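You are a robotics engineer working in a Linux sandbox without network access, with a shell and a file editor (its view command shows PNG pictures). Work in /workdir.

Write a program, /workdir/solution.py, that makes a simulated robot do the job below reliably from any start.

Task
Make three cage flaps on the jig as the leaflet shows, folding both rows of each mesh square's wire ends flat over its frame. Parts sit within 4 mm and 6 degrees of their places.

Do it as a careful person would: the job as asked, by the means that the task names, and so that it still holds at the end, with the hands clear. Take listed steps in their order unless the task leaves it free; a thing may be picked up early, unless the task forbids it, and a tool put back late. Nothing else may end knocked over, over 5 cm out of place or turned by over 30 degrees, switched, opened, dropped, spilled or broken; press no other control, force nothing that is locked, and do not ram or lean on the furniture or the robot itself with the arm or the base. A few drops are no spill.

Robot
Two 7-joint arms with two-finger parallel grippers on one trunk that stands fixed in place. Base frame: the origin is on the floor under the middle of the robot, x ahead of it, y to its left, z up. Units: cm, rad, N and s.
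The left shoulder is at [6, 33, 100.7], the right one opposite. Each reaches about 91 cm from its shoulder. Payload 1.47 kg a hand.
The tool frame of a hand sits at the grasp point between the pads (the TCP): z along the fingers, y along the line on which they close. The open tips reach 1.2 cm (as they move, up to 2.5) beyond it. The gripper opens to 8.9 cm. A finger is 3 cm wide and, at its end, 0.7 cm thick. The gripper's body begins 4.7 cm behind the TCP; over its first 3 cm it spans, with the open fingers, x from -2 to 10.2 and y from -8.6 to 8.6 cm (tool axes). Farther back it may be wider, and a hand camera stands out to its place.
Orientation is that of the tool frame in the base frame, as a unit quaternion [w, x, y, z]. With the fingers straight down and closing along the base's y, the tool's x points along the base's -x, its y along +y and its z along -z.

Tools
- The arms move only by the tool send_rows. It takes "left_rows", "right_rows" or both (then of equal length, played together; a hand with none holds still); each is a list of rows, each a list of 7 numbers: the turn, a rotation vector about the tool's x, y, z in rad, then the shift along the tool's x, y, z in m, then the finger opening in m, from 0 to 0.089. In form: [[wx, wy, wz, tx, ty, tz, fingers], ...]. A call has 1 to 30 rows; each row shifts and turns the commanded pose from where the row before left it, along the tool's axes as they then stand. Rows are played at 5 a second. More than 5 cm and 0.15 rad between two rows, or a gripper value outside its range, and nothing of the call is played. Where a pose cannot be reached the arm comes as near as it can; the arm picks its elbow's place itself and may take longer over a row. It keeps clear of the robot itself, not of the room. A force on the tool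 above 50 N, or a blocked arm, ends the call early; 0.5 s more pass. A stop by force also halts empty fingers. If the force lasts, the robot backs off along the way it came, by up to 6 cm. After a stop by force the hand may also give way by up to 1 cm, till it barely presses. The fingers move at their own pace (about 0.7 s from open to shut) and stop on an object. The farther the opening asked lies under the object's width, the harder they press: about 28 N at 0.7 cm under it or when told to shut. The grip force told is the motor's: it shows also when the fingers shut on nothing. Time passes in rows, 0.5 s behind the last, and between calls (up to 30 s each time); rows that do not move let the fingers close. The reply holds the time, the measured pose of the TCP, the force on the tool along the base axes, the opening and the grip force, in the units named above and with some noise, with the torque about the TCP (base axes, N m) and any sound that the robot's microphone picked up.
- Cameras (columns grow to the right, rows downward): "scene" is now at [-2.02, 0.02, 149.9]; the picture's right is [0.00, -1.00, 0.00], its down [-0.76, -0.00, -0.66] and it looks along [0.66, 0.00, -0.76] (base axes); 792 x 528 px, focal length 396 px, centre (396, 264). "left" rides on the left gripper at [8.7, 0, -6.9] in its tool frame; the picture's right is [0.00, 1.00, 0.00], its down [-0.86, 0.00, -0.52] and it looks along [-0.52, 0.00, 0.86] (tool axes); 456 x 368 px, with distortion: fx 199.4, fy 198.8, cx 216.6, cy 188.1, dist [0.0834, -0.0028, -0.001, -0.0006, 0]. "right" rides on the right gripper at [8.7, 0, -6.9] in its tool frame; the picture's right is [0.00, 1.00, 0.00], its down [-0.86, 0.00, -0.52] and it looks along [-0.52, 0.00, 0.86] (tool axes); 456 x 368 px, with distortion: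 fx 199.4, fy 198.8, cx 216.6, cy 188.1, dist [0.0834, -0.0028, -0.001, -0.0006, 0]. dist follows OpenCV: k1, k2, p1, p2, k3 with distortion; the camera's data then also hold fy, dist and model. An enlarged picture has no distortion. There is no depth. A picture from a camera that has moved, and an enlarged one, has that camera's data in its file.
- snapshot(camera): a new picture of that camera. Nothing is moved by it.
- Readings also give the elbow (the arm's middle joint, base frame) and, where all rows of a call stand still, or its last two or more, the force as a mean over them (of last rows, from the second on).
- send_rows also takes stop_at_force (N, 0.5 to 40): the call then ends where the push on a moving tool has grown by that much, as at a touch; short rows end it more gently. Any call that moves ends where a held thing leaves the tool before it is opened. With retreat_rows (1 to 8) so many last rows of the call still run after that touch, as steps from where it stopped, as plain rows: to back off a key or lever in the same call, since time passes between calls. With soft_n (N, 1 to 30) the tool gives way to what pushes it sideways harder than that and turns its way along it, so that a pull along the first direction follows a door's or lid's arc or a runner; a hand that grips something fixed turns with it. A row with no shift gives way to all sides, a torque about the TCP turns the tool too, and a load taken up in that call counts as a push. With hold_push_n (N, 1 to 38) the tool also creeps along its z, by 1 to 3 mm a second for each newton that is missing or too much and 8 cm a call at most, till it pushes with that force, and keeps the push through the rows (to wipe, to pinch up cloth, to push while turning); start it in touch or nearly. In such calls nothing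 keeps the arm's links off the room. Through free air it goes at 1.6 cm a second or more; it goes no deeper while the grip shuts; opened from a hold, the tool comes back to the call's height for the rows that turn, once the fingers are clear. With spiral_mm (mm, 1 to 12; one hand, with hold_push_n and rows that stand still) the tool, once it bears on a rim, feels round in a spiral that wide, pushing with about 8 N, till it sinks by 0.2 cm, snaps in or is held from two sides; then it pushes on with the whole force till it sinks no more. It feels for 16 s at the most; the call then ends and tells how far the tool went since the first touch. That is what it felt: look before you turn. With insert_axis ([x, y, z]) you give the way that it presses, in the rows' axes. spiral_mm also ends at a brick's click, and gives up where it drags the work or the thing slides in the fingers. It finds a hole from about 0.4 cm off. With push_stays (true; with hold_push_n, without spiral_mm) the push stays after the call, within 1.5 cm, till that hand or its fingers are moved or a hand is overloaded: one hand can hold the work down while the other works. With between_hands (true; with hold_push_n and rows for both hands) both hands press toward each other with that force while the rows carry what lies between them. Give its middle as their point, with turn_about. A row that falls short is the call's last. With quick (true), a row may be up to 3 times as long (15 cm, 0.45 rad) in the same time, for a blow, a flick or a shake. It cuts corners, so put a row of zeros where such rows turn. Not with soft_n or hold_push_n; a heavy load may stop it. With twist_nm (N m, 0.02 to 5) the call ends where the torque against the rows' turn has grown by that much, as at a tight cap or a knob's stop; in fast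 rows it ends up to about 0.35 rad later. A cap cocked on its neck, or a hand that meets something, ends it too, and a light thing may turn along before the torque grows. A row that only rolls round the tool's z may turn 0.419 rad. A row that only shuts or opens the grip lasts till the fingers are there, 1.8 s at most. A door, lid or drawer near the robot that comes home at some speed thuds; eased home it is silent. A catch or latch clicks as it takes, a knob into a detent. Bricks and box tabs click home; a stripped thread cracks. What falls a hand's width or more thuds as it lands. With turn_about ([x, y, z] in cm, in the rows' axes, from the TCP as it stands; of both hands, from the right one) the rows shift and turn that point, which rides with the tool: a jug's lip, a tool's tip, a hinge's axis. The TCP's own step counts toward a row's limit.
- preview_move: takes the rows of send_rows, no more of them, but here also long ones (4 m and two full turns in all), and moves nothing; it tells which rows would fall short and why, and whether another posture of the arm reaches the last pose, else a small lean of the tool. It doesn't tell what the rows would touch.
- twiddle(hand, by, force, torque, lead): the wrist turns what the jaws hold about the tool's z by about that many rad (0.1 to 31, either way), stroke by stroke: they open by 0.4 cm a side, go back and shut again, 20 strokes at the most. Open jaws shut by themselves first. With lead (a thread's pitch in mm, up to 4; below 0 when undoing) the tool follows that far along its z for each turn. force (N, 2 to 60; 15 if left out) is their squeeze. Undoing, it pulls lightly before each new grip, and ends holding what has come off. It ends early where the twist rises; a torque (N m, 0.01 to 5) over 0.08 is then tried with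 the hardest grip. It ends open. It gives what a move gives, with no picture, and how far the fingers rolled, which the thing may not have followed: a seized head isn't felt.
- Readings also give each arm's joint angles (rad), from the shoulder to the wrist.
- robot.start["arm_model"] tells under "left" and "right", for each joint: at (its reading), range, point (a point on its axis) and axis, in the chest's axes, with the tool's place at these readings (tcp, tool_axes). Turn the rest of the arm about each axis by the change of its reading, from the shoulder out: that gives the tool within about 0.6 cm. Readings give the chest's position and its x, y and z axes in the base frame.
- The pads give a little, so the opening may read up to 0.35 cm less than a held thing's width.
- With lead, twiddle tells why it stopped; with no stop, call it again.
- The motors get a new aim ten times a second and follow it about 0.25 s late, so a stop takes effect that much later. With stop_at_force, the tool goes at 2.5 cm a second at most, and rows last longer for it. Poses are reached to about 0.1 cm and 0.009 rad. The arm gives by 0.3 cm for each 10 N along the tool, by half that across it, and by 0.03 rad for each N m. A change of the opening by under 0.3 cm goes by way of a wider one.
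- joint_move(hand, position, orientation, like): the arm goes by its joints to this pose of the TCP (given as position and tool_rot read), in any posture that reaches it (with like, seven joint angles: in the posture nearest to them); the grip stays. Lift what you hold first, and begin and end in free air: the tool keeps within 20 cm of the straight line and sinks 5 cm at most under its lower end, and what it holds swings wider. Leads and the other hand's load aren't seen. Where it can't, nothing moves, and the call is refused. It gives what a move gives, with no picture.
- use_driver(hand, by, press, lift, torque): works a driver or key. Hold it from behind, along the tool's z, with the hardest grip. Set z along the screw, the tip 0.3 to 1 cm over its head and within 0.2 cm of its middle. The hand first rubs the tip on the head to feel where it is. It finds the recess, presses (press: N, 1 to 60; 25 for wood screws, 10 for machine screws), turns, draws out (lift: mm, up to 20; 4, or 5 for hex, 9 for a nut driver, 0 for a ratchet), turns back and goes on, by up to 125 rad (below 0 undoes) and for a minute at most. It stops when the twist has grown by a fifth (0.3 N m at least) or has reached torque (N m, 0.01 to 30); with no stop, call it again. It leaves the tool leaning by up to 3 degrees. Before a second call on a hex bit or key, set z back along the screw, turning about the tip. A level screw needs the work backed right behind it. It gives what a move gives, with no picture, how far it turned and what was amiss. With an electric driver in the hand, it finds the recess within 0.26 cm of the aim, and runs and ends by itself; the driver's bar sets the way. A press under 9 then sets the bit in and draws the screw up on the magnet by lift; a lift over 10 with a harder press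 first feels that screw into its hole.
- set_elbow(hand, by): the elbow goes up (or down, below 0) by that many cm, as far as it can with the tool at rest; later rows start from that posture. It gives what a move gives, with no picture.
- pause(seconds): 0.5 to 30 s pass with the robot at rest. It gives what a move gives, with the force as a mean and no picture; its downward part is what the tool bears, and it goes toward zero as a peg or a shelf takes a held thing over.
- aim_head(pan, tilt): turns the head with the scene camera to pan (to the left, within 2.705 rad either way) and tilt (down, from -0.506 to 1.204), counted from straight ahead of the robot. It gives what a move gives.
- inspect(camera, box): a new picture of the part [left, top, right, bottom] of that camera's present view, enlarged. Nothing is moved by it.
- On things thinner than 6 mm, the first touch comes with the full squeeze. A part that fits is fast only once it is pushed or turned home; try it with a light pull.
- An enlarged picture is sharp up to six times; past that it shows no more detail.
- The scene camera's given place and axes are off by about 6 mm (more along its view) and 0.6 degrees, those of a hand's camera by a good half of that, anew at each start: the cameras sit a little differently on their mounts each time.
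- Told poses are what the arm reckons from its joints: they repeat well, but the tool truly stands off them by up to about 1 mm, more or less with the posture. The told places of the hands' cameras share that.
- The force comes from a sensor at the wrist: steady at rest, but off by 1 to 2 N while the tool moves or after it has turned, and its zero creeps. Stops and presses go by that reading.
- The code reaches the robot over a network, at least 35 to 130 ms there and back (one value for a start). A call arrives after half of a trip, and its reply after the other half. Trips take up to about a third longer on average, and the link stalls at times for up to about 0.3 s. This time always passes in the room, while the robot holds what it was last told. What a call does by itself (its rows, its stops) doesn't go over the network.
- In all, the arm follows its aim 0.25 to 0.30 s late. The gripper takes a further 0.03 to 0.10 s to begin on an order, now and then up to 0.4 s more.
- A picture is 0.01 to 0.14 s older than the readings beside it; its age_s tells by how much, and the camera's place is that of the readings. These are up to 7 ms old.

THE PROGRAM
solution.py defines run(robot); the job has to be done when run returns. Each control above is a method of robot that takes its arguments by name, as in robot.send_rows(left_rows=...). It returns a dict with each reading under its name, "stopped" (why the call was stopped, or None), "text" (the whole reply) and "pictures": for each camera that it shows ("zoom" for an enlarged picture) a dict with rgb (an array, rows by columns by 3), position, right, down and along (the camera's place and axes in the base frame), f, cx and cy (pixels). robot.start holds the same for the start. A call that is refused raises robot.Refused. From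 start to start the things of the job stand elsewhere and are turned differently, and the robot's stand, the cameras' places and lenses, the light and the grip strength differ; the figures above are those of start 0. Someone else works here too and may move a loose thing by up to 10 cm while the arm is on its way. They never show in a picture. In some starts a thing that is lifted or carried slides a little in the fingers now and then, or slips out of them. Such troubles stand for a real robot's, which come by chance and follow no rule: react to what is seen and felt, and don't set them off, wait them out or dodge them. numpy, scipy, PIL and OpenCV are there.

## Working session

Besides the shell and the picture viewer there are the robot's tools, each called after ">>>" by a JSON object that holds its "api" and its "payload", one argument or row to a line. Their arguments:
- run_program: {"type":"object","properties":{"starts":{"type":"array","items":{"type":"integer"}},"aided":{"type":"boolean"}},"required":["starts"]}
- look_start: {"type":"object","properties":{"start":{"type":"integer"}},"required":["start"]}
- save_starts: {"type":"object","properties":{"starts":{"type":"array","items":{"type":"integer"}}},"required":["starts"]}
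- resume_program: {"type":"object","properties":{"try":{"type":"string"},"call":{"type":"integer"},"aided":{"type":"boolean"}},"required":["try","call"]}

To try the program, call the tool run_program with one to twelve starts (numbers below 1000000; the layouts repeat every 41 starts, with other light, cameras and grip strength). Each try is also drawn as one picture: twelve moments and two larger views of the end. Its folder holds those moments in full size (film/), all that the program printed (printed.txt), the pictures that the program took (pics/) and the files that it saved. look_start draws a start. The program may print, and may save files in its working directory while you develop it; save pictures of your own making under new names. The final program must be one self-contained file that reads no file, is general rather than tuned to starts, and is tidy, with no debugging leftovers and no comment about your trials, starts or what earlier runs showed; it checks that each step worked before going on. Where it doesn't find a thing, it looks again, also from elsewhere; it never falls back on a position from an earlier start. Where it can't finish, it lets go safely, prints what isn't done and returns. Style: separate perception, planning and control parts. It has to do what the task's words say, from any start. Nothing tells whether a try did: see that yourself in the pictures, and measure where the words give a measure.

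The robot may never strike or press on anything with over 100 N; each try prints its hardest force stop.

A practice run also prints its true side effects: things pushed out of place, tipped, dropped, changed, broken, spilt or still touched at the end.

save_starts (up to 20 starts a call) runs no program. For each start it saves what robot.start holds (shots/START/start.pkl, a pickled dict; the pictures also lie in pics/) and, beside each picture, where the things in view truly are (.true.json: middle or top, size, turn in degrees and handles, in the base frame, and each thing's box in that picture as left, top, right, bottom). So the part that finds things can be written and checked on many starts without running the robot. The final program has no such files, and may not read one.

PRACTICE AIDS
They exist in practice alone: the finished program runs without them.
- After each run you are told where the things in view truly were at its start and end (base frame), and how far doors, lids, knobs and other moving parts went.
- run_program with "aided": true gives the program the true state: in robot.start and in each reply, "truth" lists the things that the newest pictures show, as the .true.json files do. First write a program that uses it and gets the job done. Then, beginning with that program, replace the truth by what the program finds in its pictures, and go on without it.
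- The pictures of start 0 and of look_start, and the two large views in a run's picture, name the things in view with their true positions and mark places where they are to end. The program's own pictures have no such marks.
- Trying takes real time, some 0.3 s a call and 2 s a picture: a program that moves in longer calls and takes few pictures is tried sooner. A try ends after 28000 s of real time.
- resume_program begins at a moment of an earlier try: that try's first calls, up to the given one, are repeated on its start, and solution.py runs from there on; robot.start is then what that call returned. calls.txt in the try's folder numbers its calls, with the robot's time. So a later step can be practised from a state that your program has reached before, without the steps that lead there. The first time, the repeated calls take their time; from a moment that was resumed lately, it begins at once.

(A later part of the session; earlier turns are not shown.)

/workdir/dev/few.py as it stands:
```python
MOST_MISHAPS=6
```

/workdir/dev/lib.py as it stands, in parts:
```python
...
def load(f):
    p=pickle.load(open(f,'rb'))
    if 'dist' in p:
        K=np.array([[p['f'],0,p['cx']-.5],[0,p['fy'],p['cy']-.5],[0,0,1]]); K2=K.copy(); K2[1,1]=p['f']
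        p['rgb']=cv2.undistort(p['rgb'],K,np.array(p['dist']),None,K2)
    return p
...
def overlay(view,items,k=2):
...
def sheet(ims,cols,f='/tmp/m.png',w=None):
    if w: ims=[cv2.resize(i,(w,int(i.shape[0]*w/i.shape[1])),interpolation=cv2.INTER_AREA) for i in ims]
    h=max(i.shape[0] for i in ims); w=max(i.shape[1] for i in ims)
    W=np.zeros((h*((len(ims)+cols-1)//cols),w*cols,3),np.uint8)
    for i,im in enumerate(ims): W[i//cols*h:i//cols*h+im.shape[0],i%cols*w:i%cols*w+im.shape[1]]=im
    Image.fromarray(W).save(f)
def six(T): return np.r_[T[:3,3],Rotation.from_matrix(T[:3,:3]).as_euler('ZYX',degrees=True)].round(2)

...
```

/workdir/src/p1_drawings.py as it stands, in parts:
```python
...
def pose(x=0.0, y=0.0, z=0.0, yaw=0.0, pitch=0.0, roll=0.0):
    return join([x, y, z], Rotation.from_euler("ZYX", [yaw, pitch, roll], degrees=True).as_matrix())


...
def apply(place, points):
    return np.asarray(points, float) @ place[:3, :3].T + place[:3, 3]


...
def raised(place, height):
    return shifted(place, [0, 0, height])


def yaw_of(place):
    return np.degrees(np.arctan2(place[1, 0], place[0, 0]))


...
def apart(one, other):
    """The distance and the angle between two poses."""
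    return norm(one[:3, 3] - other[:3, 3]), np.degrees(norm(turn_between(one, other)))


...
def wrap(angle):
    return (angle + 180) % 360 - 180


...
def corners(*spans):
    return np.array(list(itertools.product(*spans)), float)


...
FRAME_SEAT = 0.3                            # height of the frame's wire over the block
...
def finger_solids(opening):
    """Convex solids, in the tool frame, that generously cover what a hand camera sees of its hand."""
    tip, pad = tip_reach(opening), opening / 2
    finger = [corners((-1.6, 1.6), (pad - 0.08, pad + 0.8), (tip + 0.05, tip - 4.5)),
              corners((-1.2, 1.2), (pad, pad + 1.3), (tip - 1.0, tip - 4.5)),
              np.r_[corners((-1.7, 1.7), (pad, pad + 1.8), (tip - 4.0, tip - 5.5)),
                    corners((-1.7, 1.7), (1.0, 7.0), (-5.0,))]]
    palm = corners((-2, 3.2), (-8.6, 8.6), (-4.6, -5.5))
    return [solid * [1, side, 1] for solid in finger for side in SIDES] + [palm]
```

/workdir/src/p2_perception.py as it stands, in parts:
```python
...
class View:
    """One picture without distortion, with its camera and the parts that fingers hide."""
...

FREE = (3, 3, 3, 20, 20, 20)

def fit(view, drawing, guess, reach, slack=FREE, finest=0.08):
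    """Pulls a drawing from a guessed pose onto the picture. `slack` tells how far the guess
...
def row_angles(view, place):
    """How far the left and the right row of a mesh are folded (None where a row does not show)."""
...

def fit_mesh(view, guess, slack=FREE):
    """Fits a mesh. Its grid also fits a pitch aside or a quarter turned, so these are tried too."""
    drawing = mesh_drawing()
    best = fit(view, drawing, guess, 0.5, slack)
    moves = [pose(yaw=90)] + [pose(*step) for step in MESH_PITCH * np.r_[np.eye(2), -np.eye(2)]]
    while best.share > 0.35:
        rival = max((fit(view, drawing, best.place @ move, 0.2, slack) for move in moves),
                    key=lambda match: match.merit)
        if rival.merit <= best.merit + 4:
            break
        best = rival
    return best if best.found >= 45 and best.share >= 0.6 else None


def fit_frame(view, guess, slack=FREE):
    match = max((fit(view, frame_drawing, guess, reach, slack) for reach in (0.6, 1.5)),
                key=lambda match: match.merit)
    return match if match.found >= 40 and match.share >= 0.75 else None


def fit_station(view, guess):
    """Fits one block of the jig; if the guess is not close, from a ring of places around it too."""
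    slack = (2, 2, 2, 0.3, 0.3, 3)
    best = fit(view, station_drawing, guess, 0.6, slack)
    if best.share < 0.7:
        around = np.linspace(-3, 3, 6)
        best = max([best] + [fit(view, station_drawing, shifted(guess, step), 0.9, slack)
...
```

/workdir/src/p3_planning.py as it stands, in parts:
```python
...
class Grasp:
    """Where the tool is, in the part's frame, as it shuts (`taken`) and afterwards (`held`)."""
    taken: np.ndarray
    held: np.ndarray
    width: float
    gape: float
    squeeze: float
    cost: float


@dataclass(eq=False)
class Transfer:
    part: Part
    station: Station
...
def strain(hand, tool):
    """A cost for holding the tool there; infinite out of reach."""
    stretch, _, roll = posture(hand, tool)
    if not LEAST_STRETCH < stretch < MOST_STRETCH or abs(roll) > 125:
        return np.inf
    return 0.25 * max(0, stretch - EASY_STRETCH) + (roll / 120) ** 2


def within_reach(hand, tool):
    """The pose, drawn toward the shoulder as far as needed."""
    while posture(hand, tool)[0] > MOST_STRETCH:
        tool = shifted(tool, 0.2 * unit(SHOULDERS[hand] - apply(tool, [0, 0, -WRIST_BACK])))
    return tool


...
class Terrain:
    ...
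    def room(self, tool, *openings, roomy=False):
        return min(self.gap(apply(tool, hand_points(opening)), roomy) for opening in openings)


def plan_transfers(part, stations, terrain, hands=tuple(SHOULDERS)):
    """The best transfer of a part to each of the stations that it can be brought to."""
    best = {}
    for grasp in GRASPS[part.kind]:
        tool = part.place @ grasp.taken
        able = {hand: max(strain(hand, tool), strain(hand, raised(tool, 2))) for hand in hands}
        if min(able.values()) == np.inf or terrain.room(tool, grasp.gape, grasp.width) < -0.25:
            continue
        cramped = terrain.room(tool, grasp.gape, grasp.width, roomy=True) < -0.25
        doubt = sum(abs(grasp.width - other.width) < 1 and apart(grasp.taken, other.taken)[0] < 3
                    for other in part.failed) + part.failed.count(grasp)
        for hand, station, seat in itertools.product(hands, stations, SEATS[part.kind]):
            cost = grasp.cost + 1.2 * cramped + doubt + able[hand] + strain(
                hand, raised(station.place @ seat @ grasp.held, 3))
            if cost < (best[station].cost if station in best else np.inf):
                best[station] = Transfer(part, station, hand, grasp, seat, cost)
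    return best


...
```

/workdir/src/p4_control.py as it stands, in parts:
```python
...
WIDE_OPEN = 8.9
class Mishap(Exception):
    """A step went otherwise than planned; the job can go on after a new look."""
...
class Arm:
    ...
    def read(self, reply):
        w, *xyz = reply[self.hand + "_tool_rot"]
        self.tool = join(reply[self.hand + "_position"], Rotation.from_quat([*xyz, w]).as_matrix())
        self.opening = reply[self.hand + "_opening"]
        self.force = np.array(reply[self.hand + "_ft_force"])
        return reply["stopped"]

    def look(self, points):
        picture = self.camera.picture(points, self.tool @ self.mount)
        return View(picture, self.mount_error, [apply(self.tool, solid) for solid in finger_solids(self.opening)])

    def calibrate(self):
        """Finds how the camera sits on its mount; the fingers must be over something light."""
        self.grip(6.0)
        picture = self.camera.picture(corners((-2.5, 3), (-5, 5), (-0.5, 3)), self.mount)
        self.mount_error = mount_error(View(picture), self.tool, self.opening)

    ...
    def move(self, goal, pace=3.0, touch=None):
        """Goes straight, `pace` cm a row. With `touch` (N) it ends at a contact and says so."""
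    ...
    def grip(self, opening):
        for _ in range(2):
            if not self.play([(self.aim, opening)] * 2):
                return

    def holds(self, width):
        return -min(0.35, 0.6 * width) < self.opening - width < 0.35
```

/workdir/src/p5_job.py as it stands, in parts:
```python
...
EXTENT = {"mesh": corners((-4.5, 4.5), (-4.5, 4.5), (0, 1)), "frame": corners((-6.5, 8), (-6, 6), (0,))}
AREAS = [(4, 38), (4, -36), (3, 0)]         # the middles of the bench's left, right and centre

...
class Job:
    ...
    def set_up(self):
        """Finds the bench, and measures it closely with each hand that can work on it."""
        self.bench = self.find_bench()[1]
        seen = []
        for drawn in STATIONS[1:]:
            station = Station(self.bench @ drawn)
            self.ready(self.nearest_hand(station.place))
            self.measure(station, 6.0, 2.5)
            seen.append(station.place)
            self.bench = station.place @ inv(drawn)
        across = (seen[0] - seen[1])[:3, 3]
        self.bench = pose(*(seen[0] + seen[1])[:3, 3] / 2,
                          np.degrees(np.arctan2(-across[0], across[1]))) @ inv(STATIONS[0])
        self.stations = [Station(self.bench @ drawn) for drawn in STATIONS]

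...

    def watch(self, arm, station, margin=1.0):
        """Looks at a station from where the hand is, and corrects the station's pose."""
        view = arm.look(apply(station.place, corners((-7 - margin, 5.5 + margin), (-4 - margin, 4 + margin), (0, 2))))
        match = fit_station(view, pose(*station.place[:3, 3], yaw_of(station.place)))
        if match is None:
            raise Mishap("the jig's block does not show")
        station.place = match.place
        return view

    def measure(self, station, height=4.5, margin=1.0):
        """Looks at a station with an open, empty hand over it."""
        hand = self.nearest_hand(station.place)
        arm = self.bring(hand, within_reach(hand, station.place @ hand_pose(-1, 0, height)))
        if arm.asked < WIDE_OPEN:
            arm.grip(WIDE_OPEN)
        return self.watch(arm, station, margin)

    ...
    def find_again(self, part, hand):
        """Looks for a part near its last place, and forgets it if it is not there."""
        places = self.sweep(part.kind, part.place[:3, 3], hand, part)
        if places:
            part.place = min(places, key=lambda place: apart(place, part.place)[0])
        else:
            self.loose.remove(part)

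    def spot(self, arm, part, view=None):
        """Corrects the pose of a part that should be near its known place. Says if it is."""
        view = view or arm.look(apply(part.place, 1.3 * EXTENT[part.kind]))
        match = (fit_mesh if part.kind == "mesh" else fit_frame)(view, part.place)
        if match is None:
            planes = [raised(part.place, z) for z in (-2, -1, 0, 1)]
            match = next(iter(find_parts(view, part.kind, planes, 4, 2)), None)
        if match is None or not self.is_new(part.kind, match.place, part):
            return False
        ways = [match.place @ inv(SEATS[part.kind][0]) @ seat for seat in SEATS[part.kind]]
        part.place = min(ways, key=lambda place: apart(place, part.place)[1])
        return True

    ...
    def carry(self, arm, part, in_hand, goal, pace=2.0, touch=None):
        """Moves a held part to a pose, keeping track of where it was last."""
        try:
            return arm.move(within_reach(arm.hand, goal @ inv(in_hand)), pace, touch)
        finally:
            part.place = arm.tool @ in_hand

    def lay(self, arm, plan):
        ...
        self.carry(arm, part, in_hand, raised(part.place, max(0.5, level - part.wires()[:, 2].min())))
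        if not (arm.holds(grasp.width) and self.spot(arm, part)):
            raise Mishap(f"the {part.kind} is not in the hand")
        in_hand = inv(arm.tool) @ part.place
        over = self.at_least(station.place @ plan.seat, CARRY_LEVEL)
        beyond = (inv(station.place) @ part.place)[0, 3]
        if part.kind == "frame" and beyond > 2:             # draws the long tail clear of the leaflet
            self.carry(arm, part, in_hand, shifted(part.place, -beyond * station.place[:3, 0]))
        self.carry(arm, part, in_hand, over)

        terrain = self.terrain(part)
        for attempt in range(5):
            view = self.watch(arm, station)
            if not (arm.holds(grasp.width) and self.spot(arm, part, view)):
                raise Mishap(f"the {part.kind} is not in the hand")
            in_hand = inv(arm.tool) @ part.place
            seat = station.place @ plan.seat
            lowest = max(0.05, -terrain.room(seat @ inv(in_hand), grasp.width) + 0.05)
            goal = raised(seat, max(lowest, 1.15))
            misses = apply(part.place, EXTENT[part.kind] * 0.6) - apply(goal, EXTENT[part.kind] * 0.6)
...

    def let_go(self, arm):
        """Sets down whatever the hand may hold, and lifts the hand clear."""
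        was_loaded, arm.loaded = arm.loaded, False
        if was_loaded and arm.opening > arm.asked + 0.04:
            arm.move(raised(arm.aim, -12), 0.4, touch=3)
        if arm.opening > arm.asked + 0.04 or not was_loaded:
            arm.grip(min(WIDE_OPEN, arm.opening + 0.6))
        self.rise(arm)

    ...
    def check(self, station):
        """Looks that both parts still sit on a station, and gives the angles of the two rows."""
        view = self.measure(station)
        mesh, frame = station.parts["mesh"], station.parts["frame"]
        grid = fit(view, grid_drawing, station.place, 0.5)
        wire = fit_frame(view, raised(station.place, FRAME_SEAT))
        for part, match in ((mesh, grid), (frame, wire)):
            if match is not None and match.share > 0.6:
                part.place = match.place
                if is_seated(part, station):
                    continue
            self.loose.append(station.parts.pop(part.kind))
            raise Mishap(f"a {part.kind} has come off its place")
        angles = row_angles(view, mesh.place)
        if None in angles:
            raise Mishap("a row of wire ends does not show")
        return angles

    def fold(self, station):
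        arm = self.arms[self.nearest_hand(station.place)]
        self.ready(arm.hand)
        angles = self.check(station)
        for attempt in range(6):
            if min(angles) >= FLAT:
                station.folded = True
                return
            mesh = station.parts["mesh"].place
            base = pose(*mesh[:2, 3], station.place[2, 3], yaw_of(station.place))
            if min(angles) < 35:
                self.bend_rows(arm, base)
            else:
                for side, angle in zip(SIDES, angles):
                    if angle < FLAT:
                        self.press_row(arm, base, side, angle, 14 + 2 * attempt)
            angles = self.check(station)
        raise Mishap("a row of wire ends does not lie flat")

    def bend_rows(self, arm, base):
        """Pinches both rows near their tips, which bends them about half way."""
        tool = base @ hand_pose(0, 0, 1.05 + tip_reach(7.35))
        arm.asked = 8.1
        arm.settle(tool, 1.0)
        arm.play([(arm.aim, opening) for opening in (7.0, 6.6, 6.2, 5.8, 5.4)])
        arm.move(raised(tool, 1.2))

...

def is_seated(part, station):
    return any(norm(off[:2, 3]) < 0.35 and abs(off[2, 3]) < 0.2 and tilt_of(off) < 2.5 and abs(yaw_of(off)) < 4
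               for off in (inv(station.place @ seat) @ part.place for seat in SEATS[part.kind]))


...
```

```bash
cd /workdir; python3 - <<'E'
import re
def sub(f,a,b,n=1):
    s=open(f).read(); assert s.count(a)>=1,(f,a); open(f,'w').write(s.replace(a,b) if n==0 else s.replace(a,b,n))
f='src/p1_drawings.py'
sub(f,'''              np.r_[corners((-1.7, 1.7), (pad, pad + 1.8), (tip - 4.0, tip - 5.5)),
                    corners((-1.7, 1.7), (1.0, 7.0), (-5.0,))]]''','''              np.r_[corners((-1.4, 1.4), (pad, pad + 1.7), (tip - 4.1, tip - 5.5)),
                    corners((-1.2, 1.2), (1.0, 5.6), (-5.0,))]]''')
f='src/p2_perception.py'
sub(f,'''def fit_frame(view, guess, slack=FREE):
    match = max((fit(view, frame_drawing, guess, reach, slack) for reach in (0.6, 1.5)),
                key=lambda match: match.merit)
    return match if match.found >= 40 and match.share >= 0.75 else None


def fit_station(view, guess):
    """Fits one block of the jig; if the guess is not close, from a ring of places around it too."""
    slack = (2, 2, 2, 0.3, 0.3, 3)
    best = fit(view, station_drawing, guess, 0.6, slack)
    if best.share < 0.7:
''','''def fit_frame(view, guess, slack=FREE, least=40):
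    match = max((fit(view, frame_drawing, guess, reach, slack) for reach in (0.6, 1.5)),
                key=lambda match: match.merit)
    return match if match.found >= least and match.share >= 0.75 else None


def fit_station(view, guess, doubt):
    """Fits one block of the jig; from places around the guess too, if that may be far off."""
    slack = (doubt, doubt, doubt, 0.3, 0.3, 1.5 * doubt)
    best = fit(view, station_drawing, guess, 0.6, slack)
    if best.share < 0.7 and doubt > 1:
''')
sub(f,'def fit_mesh(view, guess, slack=FREE):','def fit_mesh(view, guess, slack=FREE, least=45):')
sub(f,'best.found >= 45 and best.share >= 0.6','best.found >= least and best.share >= 0.6')
sub(f,'FREE = (3, 3, 3, 20, 20, 20)','FREE, NEAR = (3, 3, 3, 20, 20, 20), (0.15, 0.15, 0.15, 1.5, 1.5, 1.5)')
f='src/p3_planning.py'
sub(f,'''            cost = grasp.cost + 1.2 * cramped + doubt + able[hand] + strain(
                hand, raised(station.place @ seat @ grasp.held, 3))
''','''            cost = (grasp.cost + 1.2 * cramped + doubt + min(apart(part.place, station.place)[0], 10) / 8
                    + able[hand] + strain(hand, raised(station.place @ seat @ grasp.held, 3)))
''')
sub(f,'''    squeeze: float
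    cost: float
''','''    squeeze: float
    cost: float

    @property
    def is_pinch(self):
        return self.width < 1
''')
f='src/p4_control.py'
sub(f,'''    def look(self, points):
''','''    def look(self, points):
        self.read(self.robot.pause(seconds=0.5))
''')
sub(f,'''        self.grip(6.0)
''','''        self.grip(6.0)
        self.read(self.robot.pause(seconds=0.5))
''')
f='src/p5_job.py'
sub(f,'''    def watch(self, arm, station, margin=1.0):
        """Looks at a station from where the hand is, and corrects the station's pose."""
        view = arm.look(apply(station.place, corners((-7 - margin, 5.5 + margin), (-4 - margin, 4 + margin), (0, 2))))
        match = fit_station(view, pose(*station.place[:3, 3], yaw_of(station.place)))
        if match is None:
            raise Mishap("the jig's block does not show")
        station.place = match.place
        return view

    def measure(self, station, height=4.5, margin=1.0):
''','''    def watch(self, arm, station, doubt=0.15):
        """Looks at a station from where the hand is, and corrects its pose and that of its mesh.
        Shut fingers may hide them; their last measured poses then stand."""
        view = arm.look(apply(station.place, corners((-8 - doubt, 6.5 + doubt), (-5 - doubt, 5 + doubt), (0, 2))))
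        block = fit_station(view, pose(*station.place[:3, 3], yaw_of(station.place)), doubt)
        if block is not None:
            station.place = block.place
        elif arm.opening > 3:
            raise Mishap("the jig's block does not show")
        if "mesh" in station.parts and arm.opening > 3:
            grid = fit(view, grid_drawing, station.place, 0.5)
            self.confirm(station, "mesh", grid if grid.share > 0.6 else None)
        return view

    def confirm(self, station, kind, match):
        """Takes a new sighting of a seated part; if it no longer sits there, it counts as loose."""
        part = station.parts[kind]
        if match is not None:
            part.place = match.place
        if match is None or not is_seated(part, station):
            self.loose.append(station.parts.pop(kind))
            raise Mishap(f"a {kind} has come off its place")

    def measure(self, station, height=4.5, doubt=0.15):
''')
sub(f,'return self.watch(arm, station, margin)','return self.watch(arm, station, doubt)')
sub(f,'self.measure(station, 6.0, 2.5)','self.measure(station, 6.0, 1.6)')
sub(f,'''            part.place = min(places, key=lambda place: apart(place, part.place)[0])
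        else:
            self.loose.remove(part)
''','''            part.place = min(places, key=lambda place: apart(place, part.place)[0])
            self.book(part)
        else:
            self.loose.remove(part)

    def book(self, part):
        """Counts a loose part as laid if it sits on a station. Says if it does."""
        for station in self.stations:
            if part.kind not in station.parts and is_seated(part, station):
                self.loose.remove(part)
                station.parts[part.kind] = part
                return True
        return False
''')
sub(f,'''        match = (fit_mesh if part.kind == "mesh" else fit_frame)(view, part.place)
''','''        fit_part = fit_mesh if part.kind == "mesh" else fit_frame
        match = fit_part(view, part.place) if arm.opening > 3 else fit_part(view, part.place, NEAR, 18)
''')
s=open(f).read()
a=s.index('        terrain = self.terrain(part)\n        for attempt in range(5):'); b=s.index('    def let_go')
s=s[:a]+'''        in_hand, lowest = self.align(arm, plan)
        self.carry(arm, part, in_hand, raised(seat_for(plan), lowest), 0.15, touch=3)
        self.release(arm, plan)
        if not (self.spot(arm, part, self.watch(arm, station)) and self.book(part)):
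            raise Mishap(f"the {part.kind} did not drop into its place")

    def align(self, arm, plan):
        """Steers a held part to just over its seat by sight. Gives its pose in the hand, and the
        height over the seat at which it or the fingers come to rest."""
        part, width = plan.part, plan.grasp.width
        terrain = self.terrain(part)
        for attempt in range(6):
            view = self.watch(arm, plan.station)
            if not (arm.holds(width) and self.spot(arm, part, None if plan.grasp.is_pinch else view)):
                raise Mishap(f"the {part.kind} is not in the hand")
            in_hand, seat = inv(arm.tool) @ part.place, seat_for(plan)
            lowest = max(0.05, -terrain.room(seat @ inv(in_hand), width) - 0.06)
            goal = raised(seat, max(lowest + 0.3, HOVER[part.kind]))
            misses = apply(part.place, EXTENT["mesh"] * 0.7) - apply(goal, EXTENT["mesh"] * 0.7)
            if norm(misses @ seat[:3, :3] * [0.7, 1, 0.4], axis=1).max() < 0.05 + 0.025 * attempt:
                return in_hand, lowest
            arm.aim = arm.tool
            if attempt:
                self.carry(arm, part, in_hand, raised(goal, 0.3))
            self.carry(arm, part, in_hand, goal, 0.6)
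        raise Mishap(f"the {part.kind} does not come to rest over its place")

    def release(self, arm, plan):
        """Lets go and backs off. Fingers that span a frame stand on the rows of wire ends: they
        open just enough for it to slide down, then draw in to sweep a caught leg off its row."""
        arm.loaded = False
        if plan.part.kind == "frame" and not plan.grasp.is_pinch:
            arm.grip(plan.grasp.width + 0.2)
            arm.grip(plan.grasp.width - 0.3)
            if arm.opening > plan.grasp.width - 0.12:
                arm.grip(plan.grasp.width + 0.7)
        else:
            arm.grip(plan.grasp.width + 0.7)
        arm.move(within_reach(arm.hand, raised(arm.aim, 2.2)), 1.0)
        arm.grip(WIDE_OPEN)

'''+s[b:]
s=s.replace('''        self.carry(arm, part, in_hand, over)

        in_hand, lowest''','''        self.carry(arm, part, in_hand, over)
        in_hand, lowest''')
s=s.replace('''AREAS = [''','''HOVER = {"mesh": 1.15, "frame": 1.45}       # heights over the seat that clear pegs and wire ends
AREAS = [''')
s=s.replace('''def is_seated(''','''def seat_for(plan):
    """Where the part is to lie. A frame goes midway between the rows of its mesh."""
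    place = plan.station.place
    if plan.part.kind == "frame":
        mesh = inv(place) @ plan.station.parts["mesh"].place
        place = place @ pose(0, mesh[1, 3], 0, wrap(2 * yaw_of(mesh)) / 2)
    return place @ plan.seat


def is_seated(''')
a=s.index('        mesh, frame = station.parts["mesh"], station.parts["frame"]'); b=s.index('        if None in angles')
s=s[:a]+'''        self.confirm(station, "frame", fit_frame(view, raised(station.place, FRAME_SEAT)))
        angles = row_angles(view, station.parts["mesh"].place)
'''+s[b:]
s=s.replace('''            if min(angles) < 35:
                self.bend_rows(arm, base)''','''            if min(angles) < 35:
                self.bend_rows(arm, station.place)''')
open(f,'w').write(s)
E
bash dev/build.sh dev/hooks.py dev/few.py; cat > /tmp/a2.py <<'E'
exec(open('/workdir/dev/lib.py').read())
ims=[]
for n,o in ((31,6.88),(37,1.52),(38,0.22),(35,8.9)):
    d='/workdir/runs/017_start4'; p,e,sc,tr,png=pickle.load(open(f'{d}/v{n:03d}.pkl','rb')); p['rgb']=cv2.imdecode(png,1)
    A=np.c_[corners((-2, 3.2), (-8.6, 8.6), (-4.6, -5.5)),np.ones(8)]; T=np.r_[np.linalg.lstsq(A,sc[-1],rcond=None)[0].T,[[0,0,0,1]]]
    v=View(p,e,[apply(T,s) for s in finger_solids(o)]); it=[]
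    if n==38:
        m=fit_frame(v,pose(65.0, -0.04, 81.52, 1.32, -1.43, -9.72),NEAR,18); print(m.found,m.seen,six(m.place)); it=[(frame_drawing,m.place)]
    ims.append(overlay(v,it))
sheet(ims,4,w=480)
E
python3 /tmp/a2.py
```

```text
38 40 [ 65.02  -0.03  81.51   1.48  -1.79 -10.09]
```

View /tmp/m.png

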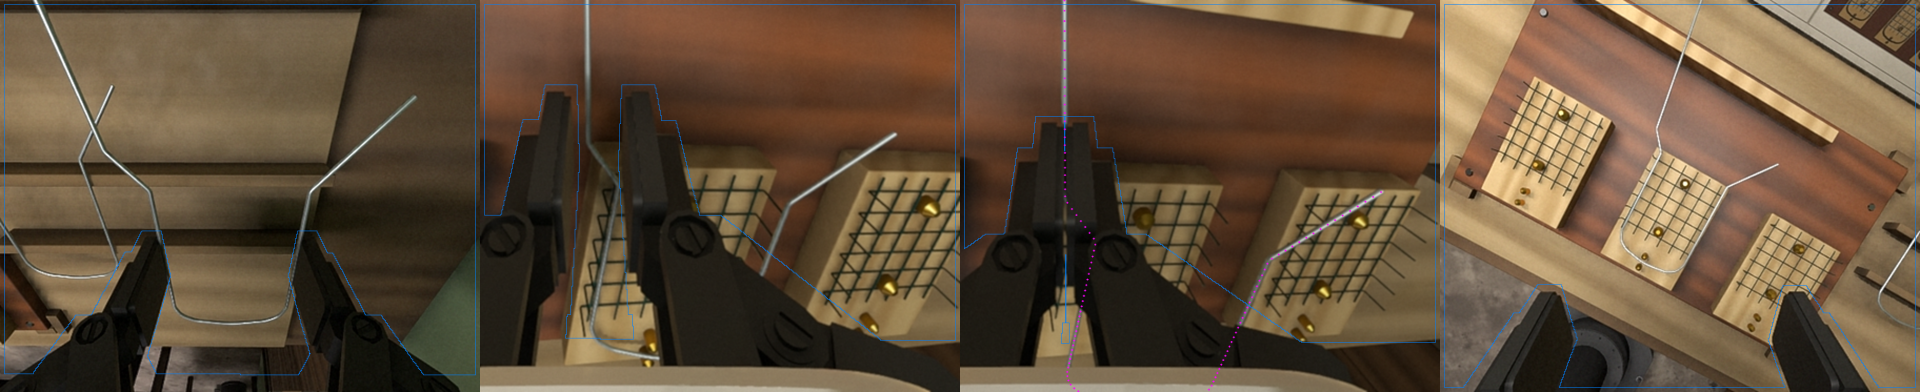

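>>> {"api": "run_program", "payload": {
  "starts": [4,1,7],
  "aided": true
}}

```text
start 4: the program ran to its end; ended at 358 s after 296 calls; force stops 0; side effects: none; picture: runs/018_start4/film.png
truly, at the start (base frame, cm): pronged mesh square middle [58.6, 30.9, 75.4], turned -64.0 degrees; bent flap frame middle [79.1, 37.3, 77.3], turned -90.0 degrees; pronged mesh square middle [74.5, 26.2, 75.4], turned 100.0 degrees; bent flap frame middle [79.1, -25.7, 77.3], turned -90.0 degrees; pronged mesh square middle [54.3, -36.5, 75.4], turned 5.0 degrees; bent flap frame middle [79.1, -37.4, 77.3], turned -90.0 degrees; flap jig middle [68.5, 0.7, 77.1], turned -90.0 degrees
truly, at the end (base frame, cm): pronged mesh square middle [65.0, 12.6, 78.4], turned -90.0 degrees; bent flap frame middle [72.0, 12.9, 78.5], turned -91.0 degrees; pronged mesh square middle [65.0, 0.1, 78.4], turned 90.0 degrees; bent flap frame middle [72.0, -12.3, 78.5], turned -90.0 degrees; pronged mesh square middle [64.9, -12.6, 78.4], turned 90.0 degrees; bent flap frame middle [71.9, 0.3, 78.5], turned -91.0 degrees
truly, parts that move: row of wire ends turns from -30 (shut) to 105 (open) degrees: 0 at the start, 0 to 0 on the way, -0 at the end; row of wire ends turns from -30 (shut) to 105 (open) degrees: 0 at the start, 0 to 0 on the way, 0 at the end; row of wire ends turns from -30 (shut) to 105 (open) degrees: -0 at the start, -0 to -0 on the way, -0 at the end; row of wire ends turns from -30 (shut) to 105 (open) degrees: -0 at the start, -0 to -0 on the way, 0 at the end; row of wire ends turns from -30 (shut) to 105 (open) degrees: 0 at the start, 0 to 0 on the way, -0 at the end; row of wire ends turns from -30 (shut) to 105 (open) degrees: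 -0 at the start, -0 to -0 on the way, -0 at the end; row of wire ends turns from -30 (shut) to 105 (open) degrees: 0 at the start, 0 to 0 on the way, 0 at the end; row of wire ends turns from -30 (shut) to 105 (open) degrees: 0 at the start, 0 to 0 on the way, 0 at the end
Three flaps are made.

start 1: the program ran to its end; ended at 475 s after 370 calls; force stops 0; side effects: none; picture: runs/018_start1/film.png
truly, at the start (base frame, cm): pronged mesh square middle [56.5, 25.5, 75.4], turned -31.0 degrees; bent flap frame middle [79.1, 27.3, 77.3], turned -90.0 degrees; pronged mesh square middle [70.0, 17.0, 75.4], turned -90.0 degrees; bent flap frame middle [79.1, -35.7, 77.3], turned -90.0 degrees; pronged mesh square middle [56.0, -40.6, 75.4], turned -132.0 degrees; bent flap frame middle [79.1, -47.4, 77.3], turned -90.0 degrees; flap jig middle [68.5, -9.3, 77.1], turned -90.0 degrees
truly, at the end (base frame, cm): pronged mesh square middle [64.9, -22.4, 78.4], turned -90.0 degrees; bent flap frame middle [72.1, 2.8, 78.5], turned -91.0 degrees; pronged mesh square middle [65.0, 2.7, 78.4], turned -90.0 degrees; bent flap frame middle [72.0, -9.7, 78.5], turned -90.0 degrees; pronged mesh square middle [64.9, -10.0, 78.4], turned -90.0 degrees; bent flap frame middle [72.1, -22.0, 78.5], turned -90.0 degrees
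truly, parts that move: row of wire ends turns from -30 (shut) to 105 (open) degrees: -0 at the start, -0 to -0 on the way, -0 at the end; row of wire ends turns from -30 (shut) to 105 (open) degrees: 0 at the start, 0 to 0 on the way, 0 at the end; row of wire ends turns from -30 (shut) to 105 (open) degrees: 0 at the start, 0 to 0 on the way, 0 at the end; row of wire ends turns from -30 (shut) to 105 (open) degrees: -0 at the start, -0 to -0 on the way, -0 at the end; row of wire ends turns from -30 (shut) to 105 (open) degrees: -0 at the start, -0 to -0 on the way, -0 at the end; row of wire ends turns from -30 (shut) to 105 (open) degrees: -0 at the start, -0 to -0 on the way, -0 at the end; row of wire ends turns from -30 (shut) to 105 (open) degrees: 0 at the start, 0 to 0 on the way, 0 at the end; row of wire ends turns from -30 (shut) to 105 (open) degrees: -0 at the start, -0 to -0 on the way, -0 at the end
Trying again: the fingers met something beside the mesh
Trying again: a row of wire ends does not lie flat
Three flaps are made.

start 7: the program ran to its end; ended at 438 s after 390 calls; force stops 0; side effects: none; picture: runs/018_start7/film.png
truly, at the start (base frame, cm): pronged mesh square middle [68.8, -12.9, 75.4], turned -88.0 degrees; bent flap frame middle [89.3, -22.5, 77.3], turned -135.0 degrees; pronged mesh square middle [75.7, -23.3, 75.4], turned -135.0 degrees; bent flap frame middle [44.8, -67.0, 77.3], turned -135.0 degrees; pronged mesh square middle [22.7, -65.2, 75.4], turned 138.0 degrees; bent flap frame middle [36.5, -75.3, 77.3], turned -135.0 degrees
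truly, at the end (base frame, cm): pronged mesh square middle [44.2, -47.8, 78.4], turned -134.0 degrees; bent flap frame middle [49.3, -52.4, 78.5], turned -135.0 degrees; pronged mesh square middle [53.0, -38.9, 78.4], turned -134.0 degrees; bent flap frame middle [67.1, -35.0, 78.5], turned -135.0 degrees; pronged mesh square middle [61.9, -30.2, 78.4], turned -135.0 degrees; bent flap frame middle [58.2, -43.7, 78.5], turned -134.0 degrees; row of wire ends middle [46.4, -45.5, 78.7], turned to 86.2 degrees (shut -30.0, open 105.0); row of wire ends middle [42.0, -50.0, 78.7], turned to 92.3 degrees (shut -30.0, open 105.0)
truly, parts that move: row of wire ends turns from -30 (shut) to 105 (open) degrees: 0 at the start, 0 to 0 on the way, 0 at the end; row of wire ends turns from -30 (shut) to 105 (open) degrees: 0 at the start, 0 to 0 on the way, 0 at the end; row of wire ends turns from -30 (shut) to 105 (open) degrees: -0 at the start, -0 to -0 on the way, -0 at the end; row of wire ends turns from -30 (shut) to 105 (open) degrees: -0 at the start, -0 to -0 on the way, -0 at the end; row of wire ends turns from -30 (shut) to 105 (open) degrees: 0 at the start, 0 to 0 on the way, 0 at the end; row of wire ends turns from -30 (shut) to 105 (open) degrees: -0 at the start, -0 to -0 on the way, -0 at the end; row of wire ends turns from -30 (shut) to 105 (open) degrees: 0 at the start, 0 to 0 on the way, 0 at the end; row of wire ends turns from -30 (shut) to 105 (open) degrees: -0 at the start, -0 to -0 on the way, -0 at the end
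Trying again: a mesh has come off its place
Three flaps are made.
```

```bash
cd /workdir; for s in 4 1 7; do echo == $s; grep 'LAID\|CHECK\|MISHAP\|REFUSED\|cpu' runs/018_start$s/log.txt | sed 's/square\[[^]]*\][^ ]* //; s/frame\[[^]]*\][^ ]* //' | cut -c1-200; done
```

```text
== 4
[61 72] LAID mesh [-0.03, -0.01, -0.05, 0.03, 0.12, -0.21]
[87 102] LAID mesh [0.02, -0.03, -0.06, -0.54, 0.08, -0.1]
[114 135] LAID mesh [-0.04, 0.01, -0.03, -179.94, 0.1, -0.18]
[142 168] LAID frame [-0.12, -0.07, 0.31, -0.21, -0.15, 0.38]
[171 202] LAID frame [-0.12, -0.11, 0.27, -0.11, -0.08, 0.03]
[200 234] LAID frame [-0.1, -0.09, 0.31, 0.26, -0.2, 0.37]
[203 236] CHECK 47 [3, 3] [[-0.1, -0.04, 0.02, 0.12, -0.26, 0.27], [-0.09, -0.09, 0.31, 0.28, -0.25, 0.46]] row-0.0 row-0.0
[211 246] CHECK 48 [54, 60] [[-0.07, -0.11, 0.0, -0.09, -0.24, 0.29], [-0.11, -0.07, 0.29, 0.1, -0.24, 0.39]] row51.2 row56.1
[226 267] CHECK 49 [87, 93] [[-0.11, -0.1, 0.01, -0.39, -0.21, 0.28], [-0.18, -0.07, 0.3, 0.38, -0.23, 0.39]] row86.9 row91.9
[232 276] CHECK 50 [3, 3] [[-0.07, -0.1, 0.01, -0.02, -0.26, -0.09], [-0.14, -0.07, 0.28, -0.03, -0.1, -0.04]] row0.0 row0.0
[239 284] CHECK 51 [63, 45] [[-0.07, 0.09, 0.01, 0.09, -0.18, -0.05], [-0.18, 0.07, 0.29, -0.9, -0.1, -0.02]] row42.7 row59.8
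[255 305] CHECK 52 [99, 78] [[-0.04, 0.09, 0.01, -0.09, -0.25, -0.1], [-0.21, 0.1, 0.28, -0.72, -0.1, -0.02]] row74.7 row96.8
[266 319] CHECK 53 [99, 99] [[-0.06, 0.09, 0.0, -0.02, -0.25, -0.08], [-0.22, 0.1, 0.28, -0.65, -0.11, 0.01]] row95.8 row96.8
[271 325] CHECK 54 [3, 6] [[0.04, -0.1, 0.03, 0.06, -0.22, 0.06], [-0.12, -0.11, 0.28, -0.13, -0.09, 0.03]] row-0.0 row-0.0
[279 335] CHECK 55 [57, 51] [[0.02, 0.09, 0.01, 0.06, -0.29, 0.05], [-0.2, 0.12, 0.28, -0.61, -0.09, -0.07]] row47.1 row53.6
[294 355] CHECK 56 [93, 87] [[-0.0, 0.09, 0.0, -0.08, -0.24, 0.12], [-0.12, 0.17, 0.29, -0.54, -0.12, -0.05]] row85.3 row90.5
[296 358] cpu 9.695532077
== 1
[50 62] MISHAP in step the fingers met something beside the mesh
[76 97] LAID mesh [-0.05, -0.02, -0.04, -179.88, -0.09, 0.25]
[110 141] LAID mesh [0.03, -0.05, -0.07, -0.06, 0.39, -0.12]
[137 178] LAID mesh [-0.02, -0.04, 0.01, -0.04, -0.17, -0.1]
[165 211] LAID frame [-0.17, -0.09, 0.33, 0.07, -0.14, -0.24]
[194 247] LAID frame [-0.18, 0.14, 0.31, -1.39, 0.05, -0.09]
[228 286] LAID frame [-0.04, 0.08, 0.32, -1.07, -0.0, -0.1]
[231 289] CHECK 53 [3, 6] [[-0.09, 0.06, 0.02, -0.07, 0.01, -0.24], [-0.05, 0.08, 0.33, -1.07, 0.01, -0.01]] row1.1 row0.0
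[239 298] CHECK 54 [60, 57] [[-0.05, 0.08, 0.02, -0.14, -0.01, -0.2], [0.09, 0.15, 0.34, -0.04, -0.04, -0.01]] row54.6 row59.2
[254 319] CHECK 55 [90, 90] [[-0.1, 0.09, 0.02, -0.13, 0.09, -0.29], [-0.03, 0.16, 0.34, 0.22, -0.01, -0.07]] row91.9 row89.5
[259 324] CHECK 56 [3, 3] [[-0.09, -0.04, 0.03, -0.11, -0.08, -0.3], [-0.16, -0.09, 0.33, 0.08, -0.1, -0.2]] row-0.0 row-0.0
[267 334] CHECK 57 [63, 66] [[-0.07, 0.02, 0.03, 0.06, -0.04, -0.19], [-0.14, -0.04, 0.33, 0.02, -0.09, -0.29]] row63.1 row61.5
[282 357] CHECK 58 [90, 96] [[-0.09, -0.04, 0.04, -0.14, -0.11, -0.26], [-0.06, 0.0, 0.33, 0.23, -0.12, -0.32]] row89.4 row95.0
[288 365] CHECK 59 [21, 21] [[-0.11, 0.04, -0.01, -1.44, 0.11, 0.12], [-0.18, 0.14, 0.32, -1.4, 0.13, -0.11]] row17.3 row17.7
[295 374] CHECK 60 [54, 39] [[-0.04, 0.06, 0.02, -0.09, 0.04, 0.09], [-0.1, 0.13, 0.31, -0.15, 0.09, -0.06]] row36.5 row51.3
[310 395] CHECK 61 [90, 48] [[0.01, 0.09, 0.02, 0.0, 0.03, -0.14], [0.04, 0.08, 0.32, -1.0, 0.12, -0.08]] row44.7 row89.8
[321 410] CHECK 62 [90, 48] [[-0.05, 0.09, 0.03, 0.01, -0.05, -0.18], [-0.02, 0.09, 0.32, -1.05, 0.13, -0.14]] row44.7 row89.8
[332 425] CHECK 63 [90, 48] [[-0.09, 0.09, 0.03, 0.03, -0.03, -0.11], [-0.07, 0.1, 0.32, -1.03, 0.11, -0.09]] row44.8 row89.8
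[343 439] CHECK 64 [90, 51] [[-0.1, 0.09, 0.02, 0.02, -0.08, 0.03], [-0.08, 0.11, 0.32, -1.11, 0.1, -0.07]] row48.8 row89.8
[354 454] CHECK 65 [90, 57] [[-0.1, 0.09, 0.02, -0.04, -0.16, -0.03], [-0.08, 0.12, 0.32, -1.26, 0.05, -0.07]] row53.7 row89.8
[354 454] MISHAP in fold a row of wire ends does not lie flat
[357 456] CHECK 66 [90, 57] [[-0.1, 0.09, 0.02, -0.03, -0.16, -0.02], [-0.08, 0.11, 0.32, -1.25, 0.08, -0.05]] row53.7 row89.8
[368 471] CHECK 67 [90, 84] [[-0.05, 0.09, 0.02, -0.07, -0.01, -0.05], [-0.02, 0.12, 0.32, -1.33, 0.1, -0.15]] row83.7 row89.8
[370 475] cpu 12.163592035
== 7
[59 64] LAID mesh [0.01, 0.01, -0.03, -0.13, 0.14, -0.05]
[89 100] LAID mesh [-0.0, 0.02, -0.04, -179.96, -0.16, -0.07]
[115 132] LAID mesh [-0.05, -0.02, -0.03, -0.08, 0.05, -0.15]
[143 164] LAID frame [-0.03, 0.12, 0.32, -0.88, -0.03, 0.02]
[171 196] MISHAP in watch a mesh has come off its place
[205 233] LAID mesh [-0.02, -0.1, -0.03, 0.03, 0.05, 0.05]
[249 272] LAID frame [-0.0, -0.24, 0.23, 0.23, -0.44, 0.13]
[293 317] LAID frame [-0.14, -0.09, 0.31, -0.36, -0.03, 0.17]
[298 323] CHECK 73 [3, 3] [[0.07, -0.11, 0.03, -0.02, -0.09, 0.01], [-0.19, -0.09, 0.33, -0.47, -0.01, 0.22]] row-0.2 row0.1
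[306 332] CHECK 74 [48, 57] [[0.09, -0.11, 0.02, -0.05, -0.15, -0.07], [-0.18, -0.06, 0.33, -0.69, 0.03, 0.09]] row45.6 row53.3
[321 352] CHECK 75 [87, 93] [[0.04, -0.05, 0.02, 0.61, -0.05, -0.06], [-0.2, -0.01, 0.33, 0.07, 0.05, 0.15]] row86.2 row92.3
[326 357] CHECK 76 [3, 3] [[0.04, 0.04, 0.01, -0.3, -0.11, 0.1], [-0.03, 0.12, 0.33, -0.9, -0.03, -0.0]] row0.0 row0.0
[334 367] CHECK 77 [51, 60] [[0.04, -0.11, 0.01, 0.0, -0.1, 0.01], [0.03, -0.17, 0.32, 0.16, -0.04, 0.16]] row47.2 row55.6
[349 387] CHECK 78 [84, 96] [[0.02, -0.08, 0.01, 0.49, -0.16, 0.06], [-0.0, -0.15, 0.32, 0.74, -0.08, 0.22]] row82.4 row94.6
[354 392] CHECK 79 [3, 3] [[0.02, -0.11, 0.01, 0.0, 0.04, -0.06], [0.13, -0.19, 0.32, 0.14, -0.09, -0.01]] row0.2 row-1.3
[362 400] CHECK 80 [45, 57] [[0.03, -0.1, 0.01, -0.11, -0.08, 0.22], [0.13, -0.02, 0.31, -0.36, -0.07, 0.12]] row43.4 row53.9
[377 420] CHECK 81 [57, 102] [[0.05, -0.1, 0.03, 0.1, -0.15, 0.02], [0.11, -0.07, 0.31, -0.03, -0.05, 0.15]] row54.5 row98.4
[388 434] CHECK 82 [93, 102] [[0.08, -0.1, 0.03, -0.04, -0.19, 0.0], [0.12, -0.07, 0.31, -0.11, -0.04, 0.03]] row91.7 row98.4
[390 438] cpu 13.338398023
```

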